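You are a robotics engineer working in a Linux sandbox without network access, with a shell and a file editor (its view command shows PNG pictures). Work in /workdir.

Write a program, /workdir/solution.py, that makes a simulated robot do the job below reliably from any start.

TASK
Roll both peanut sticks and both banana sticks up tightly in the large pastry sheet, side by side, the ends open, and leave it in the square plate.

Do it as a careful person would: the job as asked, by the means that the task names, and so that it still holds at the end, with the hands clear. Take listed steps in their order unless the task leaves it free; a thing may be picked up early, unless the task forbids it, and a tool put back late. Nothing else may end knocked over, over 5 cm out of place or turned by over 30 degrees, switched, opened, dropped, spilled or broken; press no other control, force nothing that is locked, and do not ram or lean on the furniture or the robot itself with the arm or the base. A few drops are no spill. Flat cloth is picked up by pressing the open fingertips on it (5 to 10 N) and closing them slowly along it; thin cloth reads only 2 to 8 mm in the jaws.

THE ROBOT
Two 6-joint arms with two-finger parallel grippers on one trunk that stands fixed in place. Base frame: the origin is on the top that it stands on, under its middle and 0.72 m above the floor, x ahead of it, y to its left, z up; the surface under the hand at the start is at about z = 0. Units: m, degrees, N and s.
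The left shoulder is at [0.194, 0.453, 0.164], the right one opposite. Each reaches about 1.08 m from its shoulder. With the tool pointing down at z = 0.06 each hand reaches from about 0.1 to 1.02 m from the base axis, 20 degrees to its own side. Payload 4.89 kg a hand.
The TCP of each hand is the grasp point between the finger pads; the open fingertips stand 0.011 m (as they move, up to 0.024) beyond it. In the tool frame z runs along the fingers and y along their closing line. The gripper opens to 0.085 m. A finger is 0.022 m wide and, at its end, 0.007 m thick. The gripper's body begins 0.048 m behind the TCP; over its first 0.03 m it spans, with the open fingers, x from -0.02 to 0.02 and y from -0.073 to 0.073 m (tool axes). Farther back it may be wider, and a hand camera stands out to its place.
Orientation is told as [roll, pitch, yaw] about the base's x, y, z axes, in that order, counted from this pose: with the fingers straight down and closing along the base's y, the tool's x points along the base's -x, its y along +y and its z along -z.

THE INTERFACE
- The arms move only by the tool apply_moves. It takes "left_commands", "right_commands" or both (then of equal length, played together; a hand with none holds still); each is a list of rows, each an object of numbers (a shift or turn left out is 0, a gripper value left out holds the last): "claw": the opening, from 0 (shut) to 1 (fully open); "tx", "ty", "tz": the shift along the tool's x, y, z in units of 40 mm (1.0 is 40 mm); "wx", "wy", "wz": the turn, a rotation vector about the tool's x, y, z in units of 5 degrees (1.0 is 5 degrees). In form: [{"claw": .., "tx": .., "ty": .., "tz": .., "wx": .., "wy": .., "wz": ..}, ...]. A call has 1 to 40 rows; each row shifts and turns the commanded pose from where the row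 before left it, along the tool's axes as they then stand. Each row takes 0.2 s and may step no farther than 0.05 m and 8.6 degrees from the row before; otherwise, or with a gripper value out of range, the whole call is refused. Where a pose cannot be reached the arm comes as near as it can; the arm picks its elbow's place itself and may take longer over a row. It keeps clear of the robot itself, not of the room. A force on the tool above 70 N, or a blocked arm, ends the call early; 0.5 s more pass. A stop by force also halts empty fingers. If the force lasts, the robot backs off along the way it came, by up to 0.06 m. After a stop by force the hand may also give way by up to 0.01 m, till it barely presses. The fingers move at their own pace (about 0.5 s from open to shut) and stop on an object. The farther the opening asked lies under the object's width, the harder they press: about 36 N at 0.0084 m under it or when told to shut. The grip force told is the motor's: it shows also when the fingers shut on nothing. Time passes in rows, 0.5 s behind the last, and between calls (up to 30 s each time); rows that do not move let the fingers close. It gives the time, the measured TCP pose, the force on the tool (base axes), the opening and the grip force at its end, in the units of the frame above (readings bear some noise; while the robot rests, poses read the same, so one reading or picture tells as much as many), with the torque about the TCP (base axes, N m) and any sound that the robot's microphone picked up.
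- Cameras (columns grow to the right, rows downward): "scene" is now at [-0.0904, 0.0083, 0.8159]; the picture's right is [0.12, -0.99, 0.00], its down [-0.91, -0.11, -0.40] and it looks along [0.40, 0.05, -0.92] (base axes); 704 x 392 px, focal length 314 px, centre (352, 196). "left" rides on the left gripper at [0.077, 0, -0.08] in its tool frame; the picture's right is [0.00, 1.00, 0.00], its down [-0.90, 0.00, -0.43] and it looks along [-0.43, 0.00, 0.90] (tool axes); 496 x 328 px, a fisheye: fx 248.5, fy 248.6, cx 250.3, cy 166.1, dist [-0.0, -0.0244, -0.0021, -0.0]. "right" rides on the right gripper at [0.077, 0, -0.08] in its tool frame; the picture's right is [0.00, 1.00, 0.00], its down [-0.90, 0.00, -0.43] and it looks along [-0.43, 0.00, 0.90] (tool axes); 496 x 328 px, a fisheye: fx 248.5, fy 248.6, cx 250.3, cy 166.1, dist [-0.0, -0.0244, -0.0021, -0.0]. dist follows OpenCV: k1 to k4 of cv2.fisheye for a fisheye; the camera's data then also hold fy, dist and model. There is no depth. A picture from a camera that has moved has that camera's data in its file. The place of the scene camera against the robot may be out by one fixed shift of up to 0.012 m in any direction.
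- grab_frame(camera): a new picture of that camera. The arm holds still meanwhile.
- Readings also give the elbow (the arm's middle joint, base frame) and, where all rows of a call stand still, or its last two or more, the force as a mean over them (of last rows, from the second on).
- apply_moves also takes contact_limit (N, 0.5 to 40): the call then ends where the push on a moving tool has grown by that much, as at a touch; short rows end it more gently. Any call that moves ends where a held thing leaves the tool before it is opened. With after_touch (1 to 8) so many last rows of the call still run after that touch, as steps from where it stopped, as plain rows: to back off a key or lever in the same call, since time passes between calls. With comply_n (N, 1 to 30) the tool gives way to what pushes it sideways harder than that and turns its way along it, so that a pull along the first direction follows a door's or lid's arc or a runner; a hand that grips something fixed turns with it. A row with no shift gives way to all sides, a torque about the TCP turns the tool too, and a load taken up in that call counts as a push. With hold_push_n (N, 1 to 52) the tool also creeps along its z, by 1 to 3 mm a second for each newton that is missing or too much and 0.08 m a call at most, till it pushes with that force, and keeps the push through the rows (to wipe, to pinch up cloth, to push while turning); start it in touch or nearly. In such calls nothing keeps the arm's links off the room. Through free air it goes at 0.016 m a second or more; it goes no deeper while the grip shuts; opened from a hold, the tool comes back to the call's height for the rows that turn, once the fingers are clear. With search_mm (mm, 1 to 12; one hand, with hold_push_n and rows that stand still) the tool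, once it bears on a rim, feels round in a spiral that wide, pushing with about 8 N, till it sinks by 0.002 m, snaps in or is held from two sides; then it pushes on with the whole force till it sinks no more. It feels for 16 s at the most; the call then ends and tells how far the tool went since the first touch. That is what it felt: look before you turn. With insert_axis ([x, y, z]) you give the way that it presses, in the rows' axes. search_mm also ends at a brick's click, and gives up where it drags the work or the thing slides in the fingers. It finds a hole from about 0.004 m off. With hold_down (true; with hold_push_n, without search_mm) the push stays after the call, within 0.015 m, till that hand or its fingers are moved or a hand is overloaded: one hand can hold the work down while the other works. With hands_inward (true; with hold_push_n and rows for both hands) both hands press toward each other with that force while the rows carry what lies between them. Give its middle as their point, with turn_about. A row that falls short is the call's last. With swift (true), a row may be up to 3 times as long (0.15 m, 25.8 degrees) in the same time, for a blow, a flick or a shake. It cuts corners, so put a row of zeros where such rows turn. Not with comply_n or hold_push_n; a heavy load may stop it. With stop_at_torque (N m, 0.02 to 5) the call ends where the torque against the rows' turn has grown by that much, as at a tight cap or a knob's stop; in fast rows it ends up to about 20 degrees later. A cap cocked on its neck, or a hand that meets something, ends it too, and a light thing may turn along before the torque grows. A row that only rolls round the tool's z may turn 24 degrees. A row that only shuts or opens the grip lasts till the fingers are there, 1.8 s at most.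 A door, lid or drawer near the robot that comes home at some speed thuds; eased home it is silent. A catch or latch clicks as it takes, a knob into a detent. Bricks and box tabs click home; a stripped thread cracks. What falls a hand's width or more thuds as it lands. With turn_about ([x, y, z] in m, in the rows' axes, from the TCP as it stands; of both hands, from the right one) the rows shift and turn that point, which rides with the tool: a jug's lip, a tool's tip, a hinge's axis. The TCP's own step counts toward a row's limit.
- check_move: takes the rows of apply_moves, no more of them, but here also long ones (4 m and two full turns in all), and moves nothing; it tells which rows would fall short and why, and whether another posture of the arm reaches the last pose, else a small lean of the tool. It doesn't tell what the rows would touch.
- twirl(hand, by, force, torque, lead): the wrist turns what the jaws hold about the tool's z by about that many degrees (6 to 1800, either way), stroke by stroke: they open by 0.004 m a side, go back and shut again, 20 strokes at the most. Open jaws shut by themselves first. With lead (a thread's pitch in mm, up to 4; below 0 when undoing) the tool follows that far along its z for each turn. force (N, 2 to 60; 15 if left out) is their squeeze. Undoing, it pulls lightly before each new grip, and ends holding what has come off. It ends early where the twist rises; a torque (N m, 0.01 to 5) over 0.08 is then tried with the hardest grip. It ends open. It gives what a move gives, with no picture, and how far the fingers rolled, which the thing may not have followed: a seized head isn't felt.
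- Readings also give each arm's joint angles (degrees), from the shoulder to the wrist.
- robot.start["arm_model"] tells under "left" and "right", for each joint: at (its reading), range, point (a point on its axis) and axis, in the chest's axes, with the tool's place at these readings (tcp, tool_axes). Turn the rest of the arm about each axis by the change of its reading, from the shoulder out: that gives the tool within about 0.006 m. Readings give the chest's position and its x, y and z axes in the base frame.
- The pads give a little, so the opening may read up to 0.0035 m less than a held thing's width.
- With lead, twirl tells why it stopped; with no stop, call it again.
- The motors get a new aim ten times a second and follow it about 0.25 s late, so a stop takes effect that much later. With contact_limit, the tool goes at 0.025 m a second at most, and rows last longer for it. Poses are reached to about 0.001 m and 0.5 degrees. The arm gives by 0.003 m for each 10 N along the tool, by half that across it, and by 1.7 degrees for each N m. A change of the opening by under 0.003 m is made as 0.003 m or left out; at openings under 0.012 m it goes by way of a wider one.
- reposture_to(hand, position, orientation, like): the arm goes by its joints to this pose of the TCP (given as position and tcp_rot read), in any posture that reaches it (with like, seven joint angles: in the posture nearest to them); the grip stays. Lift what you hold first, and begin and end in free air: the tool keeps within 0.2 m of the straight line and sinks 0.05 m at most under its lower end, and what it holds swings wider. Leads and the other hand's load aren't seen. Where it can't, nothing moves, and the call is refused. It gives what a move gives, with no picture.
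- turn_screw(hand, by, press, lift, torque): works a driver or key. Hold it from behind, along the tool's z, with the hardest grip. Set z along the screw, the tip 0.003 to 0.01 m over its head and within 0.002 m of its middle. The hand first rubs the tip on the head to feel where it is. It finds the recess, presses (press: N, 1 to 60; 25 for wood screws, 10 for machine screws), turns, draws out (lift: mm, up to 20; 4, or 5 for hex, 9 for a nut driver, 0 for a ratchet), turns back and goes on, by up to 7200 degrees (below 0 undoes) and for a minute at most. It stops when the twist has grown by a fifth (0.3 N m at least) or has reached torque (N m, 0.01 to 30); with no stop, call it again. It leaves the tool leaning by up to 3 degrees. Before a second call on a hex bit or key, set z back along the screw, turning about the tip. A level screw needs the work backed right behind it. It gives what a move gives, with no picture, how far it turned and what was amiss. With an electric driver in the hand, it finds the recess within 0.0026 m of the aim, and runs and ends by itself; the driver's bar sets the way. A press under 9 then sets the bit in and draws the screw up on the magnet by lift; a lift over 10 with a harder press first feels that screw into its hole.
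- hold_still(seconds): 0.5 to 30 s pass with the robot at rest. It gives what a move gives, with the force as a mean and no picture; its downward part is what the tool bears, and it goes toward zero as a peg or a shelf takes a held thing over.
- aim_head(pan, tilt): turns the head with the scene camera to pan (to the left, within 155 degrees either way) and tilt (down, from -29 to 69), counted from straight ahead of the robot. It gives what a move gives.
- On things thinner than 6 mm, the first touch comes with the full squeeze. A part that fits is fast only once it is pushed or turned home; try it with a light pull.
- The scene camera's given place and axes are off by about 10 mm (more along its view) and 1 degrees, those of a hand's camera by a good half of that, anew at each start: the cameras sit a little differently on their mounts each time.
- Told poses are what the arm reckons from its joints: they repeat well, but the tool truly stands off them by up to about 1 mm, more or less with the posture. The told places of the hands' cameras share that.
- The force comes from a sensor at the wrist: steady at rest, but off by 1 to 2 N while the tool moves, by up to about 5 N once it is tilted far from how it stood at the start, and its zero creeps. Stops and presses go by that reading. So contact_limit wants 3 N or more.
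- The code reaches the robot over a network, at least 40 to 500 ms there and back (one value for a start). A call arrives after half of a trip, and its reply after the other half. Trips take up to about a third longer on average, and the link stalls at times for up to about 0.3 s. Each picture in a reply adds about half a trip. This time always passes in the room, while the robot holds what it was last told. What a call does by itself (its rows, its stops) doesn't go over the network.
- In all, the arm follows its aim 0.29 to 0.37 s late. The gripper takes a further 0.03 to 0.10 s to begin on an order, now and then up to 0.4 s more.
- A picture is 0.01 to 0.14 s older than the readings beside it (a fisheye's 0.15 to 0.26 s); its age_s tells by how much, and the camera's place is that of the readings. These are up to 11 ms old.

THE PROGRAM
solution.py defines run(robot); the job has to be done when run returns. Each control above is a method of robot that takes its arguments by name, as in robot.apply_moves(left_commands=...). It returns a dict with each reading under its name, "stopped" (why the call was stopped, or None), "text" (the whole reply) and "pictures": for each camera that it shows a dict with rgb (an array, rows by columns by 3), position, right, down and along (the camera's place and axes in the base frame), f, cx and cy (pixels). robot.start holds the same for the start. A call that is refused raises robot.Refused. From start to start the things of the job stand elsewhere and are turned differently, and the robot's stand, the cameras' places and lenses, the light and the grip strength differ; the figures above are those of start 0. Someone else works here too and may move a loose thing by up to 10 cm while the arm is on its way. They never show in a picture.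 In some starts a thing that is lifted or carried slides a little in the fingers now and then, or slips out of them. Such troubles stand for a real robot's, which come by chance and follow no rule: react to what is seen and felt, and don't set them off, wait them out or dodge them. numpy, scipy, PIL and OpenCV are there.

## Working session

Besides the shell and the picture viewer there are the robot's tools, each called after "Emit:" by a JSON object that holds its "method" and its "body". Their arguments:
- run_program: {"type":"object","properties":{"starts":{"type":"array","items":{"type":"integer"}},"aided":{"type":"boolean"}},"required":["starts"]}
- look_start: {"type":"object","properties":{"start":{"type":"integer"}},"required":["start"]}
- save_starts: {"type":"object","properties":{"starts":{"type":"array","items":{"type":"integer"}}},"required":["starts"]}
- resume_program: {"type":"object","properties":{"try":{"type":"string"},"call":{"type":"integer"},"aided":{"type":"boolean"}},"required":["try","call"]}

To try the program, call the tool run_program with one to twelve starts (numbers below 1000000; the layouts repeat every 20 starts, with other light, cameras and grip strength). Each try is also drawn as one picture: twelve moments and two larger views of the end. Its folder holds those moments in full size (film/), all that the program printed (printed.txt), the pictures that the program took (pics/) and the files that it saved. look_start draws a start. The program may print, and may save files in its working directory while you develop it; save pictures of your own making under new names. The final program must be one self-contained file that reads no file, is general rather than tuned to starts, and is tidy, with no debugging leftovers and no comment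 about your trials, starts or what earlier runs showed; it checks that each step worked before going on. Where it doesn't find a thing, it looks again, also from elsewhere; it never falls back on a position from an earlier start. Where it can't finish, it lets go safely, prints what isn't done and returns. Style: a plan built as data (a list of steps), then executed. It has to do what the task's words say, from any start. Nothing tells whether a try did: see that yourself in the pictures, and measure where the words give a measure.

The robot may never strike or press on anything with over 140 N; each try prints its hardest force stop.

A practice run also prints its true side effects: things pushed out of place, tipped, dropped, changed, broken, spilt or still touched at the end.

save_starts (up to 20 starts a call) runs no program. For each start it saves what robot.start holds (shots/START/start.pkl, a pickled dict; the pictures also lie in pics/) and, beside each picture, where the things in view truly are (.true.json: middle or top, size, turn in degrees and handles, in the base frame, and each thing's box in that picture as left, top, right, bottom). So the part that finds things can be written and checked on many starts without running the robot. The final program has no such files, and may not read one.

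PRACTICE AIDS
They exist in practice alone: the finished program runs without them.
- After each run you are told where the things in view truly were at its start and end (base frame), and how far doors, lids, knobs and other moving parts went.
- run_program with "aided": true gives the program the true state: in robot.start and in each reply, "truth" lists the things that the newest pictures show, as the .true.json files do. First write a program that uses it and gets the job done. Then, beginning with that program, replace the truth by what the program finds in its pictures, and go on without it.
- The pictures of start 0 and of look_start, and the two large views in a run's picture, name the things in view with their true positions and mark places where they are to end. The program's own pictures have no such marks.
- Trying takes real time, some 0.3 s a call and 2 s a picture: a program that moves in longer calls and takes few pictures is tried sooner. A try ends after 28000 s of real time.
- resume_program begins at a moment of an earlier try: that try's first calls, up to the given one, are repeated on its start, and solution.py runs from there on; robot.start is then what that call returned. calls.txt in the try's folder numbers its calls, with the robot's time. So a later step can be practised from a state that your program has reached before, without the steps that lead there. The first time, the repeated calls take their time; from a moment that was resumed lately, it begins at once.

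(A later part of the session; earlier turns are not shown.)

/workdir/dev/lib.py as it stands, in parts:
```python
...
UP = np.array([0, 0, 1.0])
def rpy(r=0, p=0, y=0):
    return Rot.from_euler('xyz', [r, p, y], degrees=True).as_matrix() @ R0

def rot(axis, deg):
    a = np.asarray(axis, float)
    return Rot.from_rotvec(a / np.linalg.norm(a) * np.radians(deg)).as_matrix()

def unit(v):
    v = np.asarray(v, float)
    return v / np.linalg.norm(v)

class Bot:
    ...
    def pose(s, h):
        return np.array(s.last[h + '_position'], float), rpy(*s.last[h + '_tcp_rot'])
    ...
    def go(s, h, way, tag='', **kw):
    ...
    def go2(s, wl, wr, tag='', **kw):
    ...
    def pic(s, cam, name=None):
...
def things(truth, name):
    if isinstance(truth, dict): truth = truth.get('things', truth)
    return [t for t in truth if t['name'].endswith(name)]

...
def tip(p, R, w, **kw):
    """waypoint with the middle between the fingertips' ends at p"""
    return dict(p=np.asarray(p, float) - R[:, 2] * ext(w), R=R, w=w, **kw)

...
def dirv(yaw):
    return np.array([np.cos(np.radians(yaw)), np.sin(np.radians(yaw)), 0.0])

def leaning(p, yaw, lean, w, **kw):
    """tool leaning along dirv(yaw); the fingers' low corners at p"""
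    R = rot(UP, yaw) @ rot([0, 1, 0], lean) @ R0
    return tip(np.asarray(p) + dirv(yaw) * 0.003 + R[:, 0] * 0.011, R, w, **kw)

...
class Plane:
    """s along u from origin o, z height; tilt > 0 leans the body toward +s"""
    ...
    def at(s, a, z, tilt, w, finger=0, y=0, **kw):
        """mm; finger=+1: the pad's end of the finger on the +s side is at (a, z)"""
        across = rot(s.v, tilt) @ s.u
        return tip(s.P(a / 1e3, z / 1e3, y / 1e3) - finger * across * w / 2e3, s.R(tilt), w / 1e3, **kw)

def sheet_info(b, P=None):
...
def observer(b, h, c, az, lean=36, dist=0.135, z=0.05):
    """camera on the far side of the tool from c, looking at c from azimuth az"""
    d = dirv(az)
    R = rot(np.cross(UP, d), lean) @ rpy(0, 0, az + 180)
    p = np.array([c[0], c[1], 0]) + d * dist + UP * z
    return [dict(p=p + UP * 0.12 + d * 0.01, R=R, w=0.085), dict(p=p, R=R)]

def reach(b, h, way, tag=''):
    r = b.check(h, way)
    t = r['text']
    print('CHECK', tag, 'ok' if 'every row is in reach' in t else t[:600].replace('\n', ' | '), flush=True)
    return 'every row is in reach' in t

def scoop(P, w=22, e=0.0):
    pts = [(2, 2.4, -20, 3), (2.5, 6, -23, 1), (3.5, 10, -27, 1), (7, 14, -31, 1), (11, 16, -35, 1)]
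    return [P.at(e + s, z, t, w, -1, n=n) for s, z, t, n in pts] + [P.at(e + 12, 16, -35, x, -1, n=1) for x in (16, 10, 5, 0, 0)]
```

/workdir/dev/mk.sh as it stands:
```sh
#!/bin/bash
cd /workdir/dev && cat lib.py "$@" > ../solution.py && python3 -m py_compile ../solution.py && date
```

```bash
cd /workdir/dev; cat > g1.py <<'E'
def corners(b):
    return np.array(things(b.seen, 'sheet')[0]['own_corners'])

def hover(c, z, yaw, w=0.085, **kw):
    return dict(p=[c[0], c[1], z], R=rpy(0, 0, yaw), w=w, **kw)

def spin(y0, y1):
    n = int(np.ceil(abs(y1 - y0) / 90))
    return [dict(R=rpy(0, 0, y0 + (y1 - y0) * (i + 1) / n), deg=23) for i in range(n)]

def fold(b, P, e, a, last, look, tag, top=41, tilt_end=33):
    b.go('left', [P.at(e + 5, 70, -10, 22), P.at(e - 6, 30, -20, 22, -1), P.at(e - 5, 8, -20, 22, -1, step=0.02)], 'to edge')
    b.go('left', [P.at(e - 5, 2.3, -20, 22, -1, n=2)] + scoop(P, e=e), 'scoop')
    r = a - e - 11
    way = [P.at(a - r * np.cos(np.radians(t)), 9 + r * np.sin(np.radians(t)), -35 + (t - 7) * 0.45, 0, n=1) for t in (15, 27, 39, 51, 63, 75, 88)]
    r -= top - 11
    ts = np.linspace(0, last, 7)[1:]
    way += [P.at(a + r * np.sin(np.radians(t)), top + r * np.cos(np.radians(t)), 2 + t / last * (tilt_end - 2), 0, n=1) for t in ts]
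    b.go('left', way, 'arc')
    look(tag + '1')
    s0 = a + r * np.sin(np.radians(last)); z0 = top + r * np.cos(np.radians(last))
    b.go('left', [P.at(s0, z0, tilt_end, 7, 1, n=1), P.at(s0, z0, tilt_end, 14, 1, n=1), P.at(s0 - 8, z0 + 9, tilt_end / 2, 28, -1, n=3), P.at(s0 - 8, 62, 0, 40, -1, n=3)], 'open')
    look(tag + '2')

def run(robot):
    b = Bot(robot)
    b.seen = robot.start['truth']
    C = corners(b); c = C.mean(0); d = C[3] - C[0]; psi = np.degrees(np.arctan2(d[1], d[0]))
    plate = np.array([t for t in b.seen if t['name'] == 'plate'][0]['top'])
    a = {0.250: 62, 0.181: 58, 0.267: 54}.get(round(c[0], 3), 60)
    print('c', c, 'psi', psi, 'a', a)
    robot.aim_head(pan=60, tilt=60)
    p = b.pose('left')[0]
    way = []
    if p[1] > 0.72: p = np.r_[p[:2], 0.47]; way.append(dict(p=p))
    way += [dict(p=[0.42, 0.5, max(p[2], 0.26)]), dict(p=[0.38, 0.25, 0.26]), hover(c, 0.2, psi)]
    b.go2(way, [dict(p=[0.45, -0.3, 0.32]), dict(p=[0.40, -0.55, 0.32])])
    b.pic('left', 'v_cal0'); b.pic('scene', 'v_scene0')
    b.go('left', spin(psi, psi - 180)); b.pic('left', 'v_cal1')
    b.go('left', spin(psi - 180, psi - 93) + [dict(p=[c[0], c[1], 0.15])]); b.pic('left', 'v_cal2')
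    # twist
    c1 = c - dirv(psi + 90) * 0.017
    Q = rot(UP, 90)[:2, :2]
    f = np.r_[np.linalg.solve(np.eye(2) - Q, c1[:2] - Q @ c[:2]), 0.008]
    R = rpy(0, 0, psi - 93); w = 0.05
    b.go('left', [tip(f + UP * 0.03, R, w), tip(f + UP * 0.006, R, w, step=0.03), tip(f - UP * 0.0005, R, w, step=0.003)], 'down')
    b.go('left', [dict(n=2)], 'press', hold_push_n=6)
    p, R = b.cmd['left']
    b.go('left', [dict(R=rot(UP, 96.5) @ R, n=12)], 'twist', hold_push_n=6)
    b.go('left', [tip(f + UP * 0.04, rpy(0, 0, psi), w, step=0.02), hover(c, 0.17, psi)], 'up')
    b.pic('left', 'v_twist'); sheet_info(b)
    C = corners(b)
    o = np.argsort(C[:, 1]); eA = C[o[:2]].mean(0); eB = C[o[2:]].mean(0)
    u = unit((eB - eA) * [1, 1, 0]); th = np.degrees(np.arctan2(u[1], u[0]))
    edge = ((c - dirv(psi + 90) * 0.102) - eA) @ u * 1000
    print('th-psi', th - psi, 'overhang', edge)
    P = Plane(eA, th, cam=-90); yaw = th - 90
    # stack
    for k, kind in enumerate(('peanut stick', 'banana stick')):
        m = np.mean([t['centre'] for t in things(robot.start['truth'], kind)], 0); ys = things(robot.start['truth'], kind)[0]['yaw']
        L = 25 if k == 0 else 20
        b.go('left', [leaning([m[0] + 0.03, m[1] - 0.05, 0.12], ys, L, 0.085), leaning([m[0], m[1], 0.07], ys, L, 0.085)], 'over')
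        b.pic('left', f'v_tray{k}'); sheet_info(b)
        pair = things(b.seen, kind)
        m = np.mean([t['centre'] for t in pair], 0); m[2] = 0.0062; ys = (pair[0]['yaw'] + 90) % 180 - 90; g = (0.031, 0.030)[k]
        b.go('left', [leaning(m + [0, 0, 0.025], ys, L, 0.066), leaning(m, ys, L, 0.066, step=0.01)] + [leaning(m, ys, L, w, n=1) for w in np.linspace(0.062, 0.034, 7)] + [leaning(m, ys, L, g, n=3)], 'gather')
        q = P.P((a + 16) / 1e3, 0.0117 + 0.016 * k)
        b.go('left', [leaning(m + [0, 0, 0.05], ys, L, g, step=0.015), leaning(q + [0, 0, 0.035], yaw, L, g)], 'carry')
        b.pic('left', f'v_carry{k}')
        b.go('left', [leaning(q, yaw, L, g, step=0.01), dict(n=1), leaning(q, yaw, L, 0.038, n=3), leaning(q + [0, 0, 0.05], yaw, L, 0.038, step=0.015)], 'place')
        b.go('left', hover(q, 0.13, yaw)); b.pic('left', f'v_stack{k}'); sheet_info(b, P)
    watch = False
    for az in (208, 220, 235):
        way = [dict(p=[0.3, -0.25, 0.25], R=rpy(0, 0, 20))] + observer(b, 'right', c - u * 0.01, az, dist=0.145)
        if reach(b, 'right', way, 'obs'):
            b.go('right', way, 'observer'); watch = True; break
    def look(n):
        if watch: b.pic('right', 's' + n); sheet_info(b, P)
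    m = a + 16
    b.go('left', [P.at(m, 50, 0, 39), P.at(m, 11.5, 0, 39, step=0.01), dict(n=1), P.at(m, 11.5, 0, 35, n=1), P.at(m, 11.5, 0, 31.8, n=2)], 'square')
    b.go('left', [P.at(m, 11.5, 0, 39, n=2), P.at(m, 60, 0, 39, step=0.016)], 'leave')
    look('00')
    fold(b, P, 0, a, 68, look, '1')
    b.go('left', hover(P.P(m / 1e3, 0), 0.14, yaw)); b.pic('left', 'v_foldA')
    # air turn
    g = 32.3
    b.go('left', [P.at(m - 2, 48, 0, 46), P.at(m - 2, 12, 0, 46, step=0.012), P.at(m - 0.5, 12, 0, 38, n=1), P.at(m - 0.5, 12, 0, g, n=3)], 'grip')
    look('20')
    tail = 198 - a
    Z = tail + 25
    P2 = Plane(c - dirv(psi + 90) * 0.114, psi + 90, cam=90)
    b.go('left', [P.at(m + 1, 20, 0, g, n=1), P.at(m + 15, 60, 0, g, n=2), P.at(m + 15, Z, 0, g, n=3)] + spin(yaw, psi - 180) + [P2.at(-34, Z, 0, g, step=0.035)], 'lift')
    r = tail - 12
    way = [P2.at(-18 - 16 + r * np.cos(np.radians(t)), 5 + 7 * (1 - t / 90) + r * np.sin(np.radians(t)), 0, g, n=1) for t in (88, 78, 66, 54, 42, 30, 19, 10, 4)]
    m = tail - 17.5
    way += [P2.at(m - 12, 17, 0, g, n=1), P2.at(m - 4, 14, 0, g, n=1), P2.at(m, 12, 0, g, n=1)]
    b.go('left', way, 'lay')
    P = P2
    look('21')
    b.go('left', [P.at(m, 12, 0, 40, n=2), P.at(m, 60, 0, 40, step=0.016), hover(P.P(0.07, 0), 0.14, psi - 180)], 'release')
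    b.pic('left', 'v_lay'); look('22')
    C = corners(b); e = min(((C[:2].mean(0) - P.o) @ P.u), ((C[2:].mean(0) - P.o) @ P.u)) * 1000
    print('tail end', e)
    fold(b, P, e, m - 16.5, 84, look, '3', top=42, tilt_end=22 if c[0] < 0.21 else 31)
    b.go('left', hover(P.P(m / 1e3, 0), 0.14, psi - 180)); b.pic('left', 'v_foldB')
    g = 33.3
    b.go('left', [P.at(m + 5, 55, 0, 52), P.at(m + 5, 12, 0, 52, step=0.012), P.at(m + 3, 12, 0, 46, n=1), P.at(m + 0.5, 12, 0, 40, n=1), P.at(m + 0.5, 12, 0, g, n=3)], 'grip')
    look('40')
    b.go('left', [P.at(m, 20, 0, g, n=1), P.at(m, 45, 0, g, n=1)], 'lift')
    look('41')
    if watch: b.go('right', [observer(b, 'right', c - u * 0.01, az, dist=0.145)[0], dict(p=[0.3, -0.25, 0.25], R=rpy(0, 0, 20)), dict(p=[0.40, -0.55, 0.32], R=rpy())], 'away')
    D = Plane(plate - dirv(33) * 0.012, 33, cam=90)
    b.go('left', [P.at(m, 110, 0, g), D.at(0, 110, 0, g)], 'carry')
    b.pic('left', 'v_plate')
    b.go('left', [D.at(0, 25, 0, g), D.at(0, 7.5, 0, g, step=0.008)], 'down')
    b.go('left', [D.at(0, 7.5, 0, 42, n=2), D.at(0, 60, 0, 42, step=0.015), dict(p=D.P(0, 0.15), w=0.085)], 'release')
    b.pic('left', 'v_end'); sheet_info(b, D)
    b.go('left', [dict(p=D.P(0, 0.2)), dict(R=rpy(0, 0, -147)), dict(p=D.P(0, 0.2) + [-0.05, 0.15, 0])])
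    way = observer(b, 'right', D.o, -57, lean=20, dist=0.16, z=0.09)
    if reach(b, 'right', way, 'obs'):
        b.go('right', way, 'observer'); b.pic('right', 's50')
E
./mk.sh g1.py
```

```text
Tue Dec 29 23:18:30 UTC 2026
```

Emit:
{"method": "run_program", "body": {"starts": [3,0,1], "aided": true}}

```text
start 3: the program crashed; ended at 111 s after 67 calls; force stops 0; side effects: big wrapper is still touched; picture: runs/023_start3/film.png
truly, at the start (base frame, m): plate top [0.48, -0.201, 0.004], turned 90.0 degrees; large pastry sheet middle [0.25, 0.001, 0.008], its own corners [[0.15, 0.062, 0.008], [0.152, -0.063, 0.008], [0.35, -0.06, 0.008], [0.348, 0.065, 0.008]], 100% lying open; peanut stick middle [0.235, 0.275, 0.012], turned 3.0 degrees; peanut stick middle [0.237, 0.234, 0.012], turned 3.0 degrees; banana stick middle [0.24, 0.193, 0.012], turned 3.0 degrees; banana stick middle [0.242, 0.152, 0.012], turned 3.0 degrees; wide bowl middle [0.462, 0.023, 0.041], turned 90.0 degrees; peanut roll middle [0.538, -0.141, 0.011], turned 126.0 degrees; pastry wrapper middle [0.483, 0.01, 0.011], its own corners [[0.51, -0.009, 0.022], [0.496, 0.035, 0.009], [0.455, 0.027, 0.008], [0.466, -0.011, 0.01]], 100% lying open; peanut roll middle [0.53, -0.147, 0.009], turned 123.0 degrees; pastry wrapper middle [0.475, -0.001, 0.008], its own corners [[0.499, -0.017, 0.019], [0.501, 0.021, 0.006], [0.445, 0.015, 0.005], [0.454, -0.022, 0.01]], 100% lying open; pastry wrapper middle [0.48, 0.016, 0.009], its own corners [[0.514, -0.002, 0.023], [0.493, 0.041, 0.008], [0.448, 0.034, 0.006], [0.462, -0.008, 0.008]], 100% lying open; peanut roll middle [0.521, -0.154, 0.009], turned 123.0 degrees; pastry wrapper middle [0.498, 0.038, 0.01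], its own corners [[0.517, 0.018, 0.02], [0.508, 0.061, 0.027], [0.481, 0.057, 0.004], [0.481, 0.012, 0.004]], 93% lying open; pastry wrapper middle [0.484, 0.023, 0.008], its own corners [[0.517, 0.007, 0.022], [0.499, 0.046, 0.011], [0.452, 0.038, 0.006], [0.464, -0.001, 0.008]], 100% lying open; peanut roll middle [0.619, 0.031, 0.009], turned 106.0 degrees
truly, at the end (base frame, m): plate top [0.48, -0.201, 0.004], turned 90.0 degrees; large pastry sheet middle [0.423, -0.164, 0.117], its own corners [[0.462, -0.213, 0.136], [0.371, -0.13, 0.135], [0.393, -0.109, 0.102], [0.48, -0.194, 0.106]], 23% lying open; peanut stick middle [0.423, -0.157, 0.109], turned 137.0 degrees; square plate middle [0.48, -0.201, 0.018], turned 90.0 degrees; peanut roll middle [0.514, -0.165, 0.009], turned 123.0 degrees; peanut roll middle [0.521, -0.154, 0.009], turned 123.0 degrees; peanut roll middle [0.53, -0.147, 0.009], turned 123.0 degrees; peanut roll middle [0.538, -0.141, 0.011], turned 126.0 degrees; pastry wrapper middle [0.466, 0.003, 0.009], its own corners [[0.494, -0.014, 0.015], [0.487, 0.025, 0.008], [0.439, 0.019, 0.005], [0.443, -0.019, 0.01]], 100% lying open; wide bowl middle [0.462, 0.023, 0.041], turned 90.0 degrees; pastry wrapper middle [0.462, 0.014, 0.01], its own corners [[0.491, 0.004, 0.012], [0.475, 0.04, 0.008], [0.436, 0.027, 0.006], [0.453, -0.016, 0.01]], 100% lying open; pastry wrapper middle [0.483, 0.01, 0.011], its own corners [[0.51, -0.009, 0.022], [0.496, 0.035, 0.009], [0.455, 0.027, 0.008], [0.466, -0.011, 0.01]], 100% lying open; pastry wrapper middle [0.469, 0.016, 0.01], its own corners [[0.505, 0.012, 0.014], [0.477, 0.047, 0.006], [0.435, 0.021, 0.006], [0.457, -0.016, 0.01]], 100% lying open; pastry wrapper middle [0.484, 0.023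, 0.008], its own corners [[0.517, 0.007, 0.022], [0.499, 0.046, 0.011], [0.452, 0.038, 0.006], [0.464, -0.001, 0.008]], 100% lying open; pastry wrapper middle [0.481, 0.027, 0.007], its own corners [[0.516, 0.016, 0.02], [0.495, 0.056, 0.012], [0.445, 0.035, 0.005], [0.463, 0.0, 0.008]], 100% lying open; pastry wrapper middle [0.498, 0.038, 0.01], its own corners [[0.517, 0.018, 0.02], [0.508, 0.061, 0.027], [0.481, 0.057, 0.004], [0.481, 0.012, 0.004]], 93% lying open
.4] rot=[-0.1, -0.4, -179.1] F=[0.1, -0.4, 0.0] T=[0.06, 0.01, -0.01] w=0.0348 gf=11.0 
    sheet [[112, -66, 44], [111, 58, 44], [141, 57, 12], [144, -65, 13]] top 0.046 open 0.24
     [('p', 111, 2, 18, -179.0, 1), ('p', 127, 1, 17, -179.0, 1), ('b', 111, -1, 34, -179.0, 0), ('b', 127, -3, 34, -179.0, 1)]
[60] lift left rows=2 t=102.5 real=16.0 p=[0.25   0.0056 0.0692] err=[0.1 0.1 0.8] rot=[0.2, 0.1, -179.1] F=[-0.1, -0.2, -1.1] T=[0.03, -0.02, -0.01] w=0.0348 gf=11.0 
    sheet [[112, -67, 79], [111, 57, 77], [140, 56, 45], [142, -66, 47]] top 0.08 open 0.23
     [('p', 110, 1, 52, -179.0, 1), ('p', 127, 0, 51, -179.0, 1), ('b', 110, -2, 68, -179.0, 1), ('b', 127, -3, 68, -179.0, 1)]
[62] away right rows=20 t=107.4 real=69.8 p=[ 0.3996 -0.5497  0.3202] err=[-0.4  0.3  0.2] rot=[0.0, -0.2, 0.2] F=[0.5, 1.0, -0.1] T=[-0.15, 0.1, 0.0] w=0.0851 gf=0.1 
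SHORT: ['left hand out of reach, approached as far as the arm can: row 9 (row 9: joint 6 at its end (1 is at the shoulder); short by 0.037 m and 8.0 degrees)']
[63] carry left rows=10 t=109.9 real=34.3 p=[ 0.4145 -0.1564  0.1336] err=[-55.4  51.1   0.2] rot=[-0.3, -0.1, 137.6] F=[-0.2, -0.6, -1.1] T=[0.07, -0.02, -0.01] w=0.0348 gf=10.8 
SHORT: ['left hand out of reach, approached as far as the arm can: row 1 (row 1: joint 6 at its end (1 is at the shoulder); short by 0.029 m and 5.0 degrees)']
[65] down left rows=6 t=111.0 real=14.0 p=[ 0.4178 -0.1624  0.1257] err=[-52.1  45.1  94.8] rot=[-0.3, 0.0, 137.6] F=[-0.3, 0.0, -1.2] T=[0.0, -0.04, 0.0] w=0.0348 gf=10.2 
Traceback (most recent call last):
  File "solution.py", line 287, in run
    b.go('left', [D.at(0, 7.5, 0, 42, n=2), D.at(0, 60, 0, 42, step=0.015), dict(p=D.P(0, 0.15), w=0.085)], 'release')
    ~~~~^^^^^^^^^^^^^^^^^^^^^^^^^^^^^^^^^^^^^^^^^^^^^^^^^^^^^^^^^^^^^^^^^^^^^^^^^^^^^^^^^^^^^^^^^^^^^^^^^^^^^^^^^^^^^^
  File "solution.py", line 59, in go
    s.last = s.r.apply_moves(**{h + '_commands': rows[i:i + 40]}, **kw)
             ~~~~~~~~~~~~~~~^^^^^^^^^^^^^^^^^^^^^^^^^^^^^^^^^^^^^^^^^^^
Refused: row 1 steps farther than a row can; nothing moved

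start 0: the program crashed; ended at 102 s after 57 calls; force stops 0; side effects: none; picture: runs/023_start0/film.png
truly, at the start (base frame, m): plate top [0.43, -0.151, 0.004], turned 90.0 degrees; large pastry sheet middle [0.181, 0.062, 0.008], its own corners [[0.075, 0.112, 0.008], [0.091, -0.012, 0.008], [0.287, 0.012, 0.008], [0.272, 0.136, 0.008]], 100% lying open; peanut stick middle [0.193, 0.344, 0.012], turned 0.0 degrees; peanut stick middle [0.193, 0.303, 0.012], turned 0.0 degrees; banana stick middle [0.193, 0.262, 0.012], turned 0.0 degrees; banana stick middle [0.193, 0.221, 0.012], turned 0.0 degrees; wide bowl middle [0.412, 0.073, 0.041], turned 90.0 degrees; pastry wrapper middle [0.433, 0.06, 0.011], its own corners [[0.46, 0.041, 0.022], [0.446, 0.085, 0.009], [0.405, 0.077, 0.008], [0.416, 0.039, 0.01]], 100% lying open; pastry wrapper middle [0.448, 0.088, 0.01], its own corners [[0.467, 0.068, 0.02], [0.458, 0.111, 0.027], [0.431, 0.107, 0.004], [0.431, 0.062, 0.004]], 93% lying open; pastry wrapper middle [0.43, 0.066, 0.009], its own corners [[0.464, 0.048, 0.023], [0.443, 0.091, 0.008], [0.398, 0.084, 0.006], [0.412, 0.042, 0.008]], 100% lying open; pastry wrapper middle [0.434, 0.073, 0.008], its own corners [[0.467, 0.057, 0.022], [0.449, 0.096, 0.011], [0.402, 0.088, 0.006], [0.414, 0.049, 0.008]], 100% lying open; pastry wrapper middle [0.419, 0.066, 0.01], its own corners [[0.455, 0.062, 0.014], [0.427, 0.097, 0.006], [0.385, 0.071, 0.006], [0.407, 0.034, 0.01]], 100% lying open; pastry wrapper middle [0.425, 0.049, 0.008], its own corners [[0.449, 0.033, 0.019], [0.451, 0.071, 0.006], [0.395, 0.065, 0.005], [0.404, 0.028, 0.01]], 100% lying open; pastry wrapper middle [0.416, 0.053, 0.009], its own corners [[0.444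, 0.036, 0.015], [0.437, 0.075, 0.008], [0.389, 0.069, 0.005], [0.393, 0.031, 0.01]], 100% lying open; pastry wrapper middle [0.412, 0.064, 0.01], its own corners [[0.441, 0.054, 0.012], [0.425, 0.09, 0.008], [0.386, 0.077, 0.006], [0.403, 0.034, 0.01]], 100% lying open; pastry wrapper middle [0.431, 0.077, 0.007], its own corners [[0.466, 0.066, 0.02], [0.445, 0.106, 0.012], [0.395, 0.085, 0.005], [0.413, 0.05, 0.008]], 100% lying open
truly, at the end (base frame, m): plate top [0.43, -0.151, 0.004], turned 90.0 degrees; large pastry sheet middle [0.181, 0.078, 0.026], its own corners [[0.247, 0.044, 0.011], [0.126, 0.053, 0.008], [0.115, 0.109, 0.023], [0.23, 0.126, 0.022]], 41% lying open; peanut stick middle [0.193, 0.344, 0.012], turned 0.0 degrees; peanut stick middle [0.193, 0.303, 0.012], turned 0.0 degrees; square plate middle [0.43, -0.151, 0.018], turned 90.0 degrees; peanut roll middle [0.464, -0.115, 0.009], turned 123.0 degrees; peanut roll middle [0.471, -0.104, 0.009], turned 123.0 degrees; peanut roll middle [0.48, -0.097, 0.009], turned 123.0 degrees; peanut roll middle [0.488, -0.091, 0.011], turned 126.0 degrees; pastry wrapper middle [0.416, 0.053, 0.009], its own corners [[0.444, 0.036, 0.015], [0.437, 0.075, 0.008], [0.389, 0.069, 0.005], [0.393, 0.031, 0.01]], 100% lying open; pastry wrapper middle [0.425, 0.049, 0.008], its own corners [[0.449, 0.033, 0.019], [0.451, 0.071, 0.006], [0.395, 0.065, 0.005], [0.404, 0.028, 0.01]], 100% lying open; wide bowl middle [0.412, 0.073, 0.041], turned 90.0 degrees; pastry wrapper middle [0.412, 0.064, 0.01], its own corners [[0.441, 0.054, 0.012], [0.425, 0.09, 0.008], [0.386, 0.077, 0.006], [0.403, 0.034, 0.01]], 100% lying open; pastry wrapper middle [0.433, 0.06, 0.011], its own corners [[0.46, 0.041, 0.022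], [0.446, 0.085, 0.009], [0.405, 0.077, 0.008], [0.416, 0.039, 0.01]], 100% lying open; pastry wrapper middle [0.419, 0.066, 0.01], its own corners [[0.455, 0.062, 0.014], [0.427, 0.097, 0.006], [0.385, 0.071, 0.006], [0.407, 0.034, 0.01]], 100% lying open; pastry wrapper middle [0.434, 0.073, 0.008], its own corners [[0.467, 0.057, 0.022], [0.449, 0.096, 0.011], [0.402, 0.088, 0.006], [0.414, 0.049, 0.008]], 100% lying open
.06, -0.01] w=0.0018 gf=35.7 
[47] arc left rows=13 t=89.5 real=51.6 p=[0.1751 0.1114 0.0723] err=[ 0.  -1.4  2.4] rot=[21.2, 0.1, -173.0] F=[-0.4, -1.4, -1.6] T=[0.12, -0.05, 0.03] w=0.001 gf=35.7 
[48] open left rows=8 t=91.8 real=24.6 p=[0.175  0.1168 0.0855] err=[0.3 1.2 0.9] rot=[-0.3, 0.2, -173.0] F=[-0.1, 0.0, -0.4] T=[-0.01, -0.03, -0.01] w=0.0403 gf=0.1 
[49]  left rows=2 t=93.5 real=1.8 p=[0.1799 0.0707 0.1395] err=[-0.3  0.3 -0.5] rot=[0.1, -0.2, -172.9] F=[-0.3, -0.6, -0.7] T=[0.07, -0.01, 0.0] w=0.0851 gf=0.0 
[51] grip left rows=11 t=97.2 real=23.4 p=[0.1794 0.0709 0.0348] err=[-0.8 -0.  -0.6] rot=[-0.1, -0.2, -172.9] F=[-0.8, -0.2, -0.4] T=[0.01, -0.13, -0.01] w=0.0336 gf=0.0 
[52] lift left rows=2 t=98.2 real=11.8 p=[0.1794 0.0704 0.0689] err=[-0.8 -0.   0.5] rot=[0.2, 0.0, -173.4] F=[-0.6, -0.2, -0.7] T=[0.03, -0.09, -0.01] w=0.0336 gf=0.1 
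SHORT: ['left hand out of reach, approached as far as the arm can: row 10 (row 10: joint 6 at its end (1 is at the shoulder); short by 0.035 m and 7.0 degrees)']
[53] carry left rows=11 t=101.0 real=17.8 p=[ 0.3678 -0.1087  0.1326] err=[-52.1  48.8  -0.8] rot=[-0.2, 0.0, 137.3] F=[0.3, 0.4, -0.3] T=[-0.04, 0.05, 0.0] w=0.0336 gf=0.0 
SHORT: ['left hand out of reach, approached as far as the arm can: row 1 (row 1: joint 6 at its end (1 is at the shoulder); short by 0.032 m and 5.0 degrees)']
[55] down left rows=6 t=102.0 real=1.1 p=[ 0.3695 -0.111   0.1284] err=[-50.4  46.5  97.5] rot=[-0.2, 0.0, 137.4] F=[-0.2, -0.5, 0.0] T=[0.05, -0.02, 0.0] w=0.0333 gf=0.1 
Traceback (most recent call last):
  File "solution.py", line 287, in run
    b.go('left', [D.at(0, 7.5, 0, 42, n=2), D.at(0, 60, 0, 42, step=0.015), dict(p=D.P(0, 0.15), w=0.085)], 'release')
    ~~~~^^^^^^^^^^^^^^^^^^^^^^^^^^^^^^^^^^^^^^^^^^^^^^^^^^^^^^^^^^^^^^^^^^^^^^^^^^^^^^^^^^^^^^^^^^^^^^^^^^^^^^^^^^^^^^
  File "solution.py", line 59, in go
    s.last = s.r.apply_moves(**{h + '_commands': rows[i:i + 40]}, **kw)
             ~~~~~~~~~~~~~~~^^^^^^^^^^^^^^^^^^^^^^^^^^^^^^^^^^^^^^^^^^^
Refused: row 1 steps farther than a row can; nothing moved

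start 1: the program crashed; ended at 46 s after 33 calls; force stops 15, the hardest at 106 N; side effects: none; picture: runs/023_start1/film.png
truly, at the start (base frame, m): plate top [0.48, -0.151, 0.004], turned 90.0 degrees; large pastry sheet middle [0.267, 0.051, 0.008], its own corners [[0.166, 0.111, 0.008], [0.17, -0.014, 0.008], [0.368, -0.009, 0.008], [0.364, 0.116, 0.008]], 100% lying open; peanut stick middle [0.243, 0.344, 0.012], turned 0.0 degrees; peanut stick middle [0.243, 0.303, 0.012], turned 0.0 degrees; banana stick middle [0.243, 0.262, 0.012], turned 0.0 degrees; banana stick middle [0.243, 0.221, 0.012], turned 0.0 degrees; wide bowl middle [0.462, 0.073, 0.041], turned 90.0 degrees; pastry wrapper middle [0.462, 0.064, 0.01], its own corners [[0.491, 0.054, 0.012], [0.475, 0.09, 0.008], [0.436, 0.077, 0.006], [0.453, 0.034, 0.01]], 100% lying open; pastry wrapper middle [0.466, 0.053, 0.009], its own corners [[0.494, 0.036, 0.015], [0.487, 0.075, 0.008], [0.439, 0.069, 0.005], [0.443, 0.031, 0.01]], 100% lying open; pastry wrapper middle [0.469, 0.066, 0.01], its own corners [[0.505, 0.062, 0.014], [0.477, 0.097, 0.006], [0.435, 0.071, 0.006], [0.457, 0.034, 0.01]], 100% lying open; pastry wrapper middle [0.475, 0.049, 0.008], its own corners [[0.499, 0.033, 0.019], [0.501, 0.071, 0.006], [0.445, 0.065, 0.005], [0.454, 0.028, 0.01]], 100% lying open; pastry wrapper middle [0.483, 0.06, 0.011], its own corners [[0.51, 0.041, 0.022], [0.496, 0.085, 0.009], [0.455, 0.077, 0.008], [0.466, 0.039, 0.01]], 100% lying open; pastry wrapper middle [0.48, 0.066, 0.009], its own corners [[0.514, 0.048, 0.023], [0.493, 0.091, 0.008], [0.448, 0.084, 0.006], [0.462, 0.042, 0.008]], 100% lying open; pastry wrapper middle [0.484, 0.073, 0.008], its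 own corners [[0.517, 0.057, 0.022], [0.499, 0.096, 0.011], [0.452, 0.088, 0.006], [0.464, 0.049, 0.008]], 100% lying open; pastry wrapper middle [0.481, 0.077, 0.007], its own corners [[0.516, 0.066, 0.02], [0.495, 0.106, 0.012], [0.445, 0.085, 0.005], [0.463, 0.05, 0.008]], 100% lying open; pastry wrapper middle [0.498, 0.088, 0.01], its own corners [[0.517, 0.068, 0.02], [0.508, 0.111, 0.027], [0.481, 0.107, 0.004], [0.481, 0.062, 0.004]], 93% lying open
truly, at the end (base frame, m): plate top [0.48, -0.151, 0.004], turned 90.0 degrees; large pastry sheet middle [0.267, 0.051, 0.008], its own corners [[0.166, 0.111, 0.008], [0.17, -0.014, 0.008], [0.368, -0.009, 0.008], [0.364, 0.116, 0.008]], 100% lying open; peanut stick middle [0.243, 0.344, 0.012], turned 0.0 degrees; peanut stick middle [0.243, 0.303, 0.012], turned 0.0 degrees; banana stick middle [0.243, 0.262, 0.012], turned 0.0 degrees; banana stick middle [0.243, 0.221, 0.012], turned 0.0 degrees; rolling board middle [0.267, 0.051, 0.004], turned -89.0 degrees; filling tray middle [0.243, 0.282, 0.006], turned -90.0 degrees; pastry wrapper middle [0.462, 0.064, 0.01], its own corners [[0.491, 0.054, 0.012], [0.475, 0.09, 0.008], [0.436, 0.077, 0.006], [0.453, 0.034, 0.01]], 100% lying open; wide bowl middle [0.462, 0.073, 0.041], turned 90.0 degrees; pastry wrapper middle [0.469, 0.066, 0.01], its own corners [[0.505, 0.062, 0.014], [0.477, 0.097, 0.006], [0.435, 0.071, 0.006], [0.457, 0.034, 0.01]], 100% lying open; pastry wrapper middle [0.483, 0.06, 0.011], its own corners [[0.51, 0.041, 0.022], [0.496, 0.085, 0.009], [0.455, 0.077, 0.008], [0.466, 0.039, 0.01]], 100% lying open; pastry wrapper middle [0.481, 0.077, 0.007], its own corners [[0.516, 0.066, 0.02], [0.495, 0.106, 0.012], [0.445, 0.085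, 0.005], [0.463, 0.05, 0.008]], 100% lying open; pastry wrapper middle [0.484, 0.073, 0.008], its own corners [[0.517, 0.057, 0.022], [0.499, 0.096, 0.011], [0.452, 0.088, 0.006], [0.464, 0.049, 0.008]], 100% lying open; square plate middle [0.48, -0.151, 0.018], turned 90.0 degrees; pastry wrapper middle [0.498, 0.088, 0.01], its own corners [[0.517, 0.068, 0.02], [0.508, 0.111, 0.027], [0.481, 0.107, 0.004], [0.481, 0.062, 0.004]], 93% lying open
.1, 5.9] F=[0.5, 3.0, 0.0] T=[-0.33, 0.02, -0.01] w=0.0304 gf=0.1 stopped in row 4 (left hand): the force on the tool passed its limit at 82 N (the readings are from after the stop); the commanded pose is now the measured one
[26] place left rows=91 t=36.2 real=2.3 p=[0.3299 0.8663 0.203 ] err=[ 62.7 807.8 100.1] rot=[-26.0, 2.9, 5.7] F=[-0.1, 3.2, 0.2] T=[-0.32, -0.06, 0.05] w=0.0296 gf=2.3 stopped in row 5 (left hand): the force on the tool passed its limit at 76 N (the readings are from after the stop); the commanded pose is now the measured one
[27]  left rows=21 t=37.5 real=1.6 p=[0.3299 0.8684 0.2038] err=[ 63.1 809.9  73.8] rot=[-24.9, 2.6, 5.8] F=[1.8, 6.1, -1.7] T=[-0.32, 0.06, 0.08] w=0.0325 gf=0.0 stopped in row 2 (left hand): the force on the tool passed its limit at 103 N (the readings are from after the stop); the commanded pose is now the measured one
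    sheet [[126, 99, 8], [1, 99, 8], [-1, -99, 8], [124, -99, 8]] top 0.008 open 1.0
     [('p', 356, 15, 12, 0.0, 0), ('p', 315, 16, 12, 0.0, 0), ('b', 274, 17, 12, 0.0, 0), ('b', 233, 19, 12, 0.0, 0)]
CHECK obs ok
[30] observer right rows=19 t=43.5 real=5.8 p=[ 0.1391 -0.0279  0.0493] err=[-0.2 -0.8 -0.7] rot=[0.0, -36.0, 27.9] F=[-0.9, -0.3, -0.5] T=[0.03, -0.12, -0.03] w=0.0853 gf=0.0 
[31] square left rows=29 t=44.9 real=1.8 p=[0.3301 0.8685 0.2039] err=[ 63.3 810.  168.9] rot=[-24.1, 2.2, 6.1] F=[0.8, 2.9, -0.5] T=[-0.35, 0.07, -0.03] w=0.0313 gf=0.0 stopped in row 3 (left hand): the force on the tool passed its limit at 88 N (the readings are from after the stop); the commanded pose is now the measured one
Traceback (most recent call last):
  File "solution.py", line 252, in run
    b.go('left', [P.at(m, 11.5, 0, 39, n=2), P.at(m, 60, 0, 39, step=0.016)], 'leave')
    ~~~~^^^^^^^^^^^^^^^^^^^^^^^^^^^^^^^^^^^^^^^^^^^^^^^^^^^^^^^^^^^^^^^^^^^^^^^^^^^^^^
  File "solution.py", line 59, in go
    s.last = s.r.apply_moves(**{h + '_commands': rows[i:i + 40]}, **kw)
             ~~~~~~~~~~~~~~~^^^^^^^^^^^^^^^^^^^^^^^^^^^^^^^^^^^^^^^^^^^
Refused: row 1 steps farther than a row can; nothing moved
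```

```bash
cd /workdir; ls runs | tail -3
```

```text
023_start0
023_start1
023_start3
```

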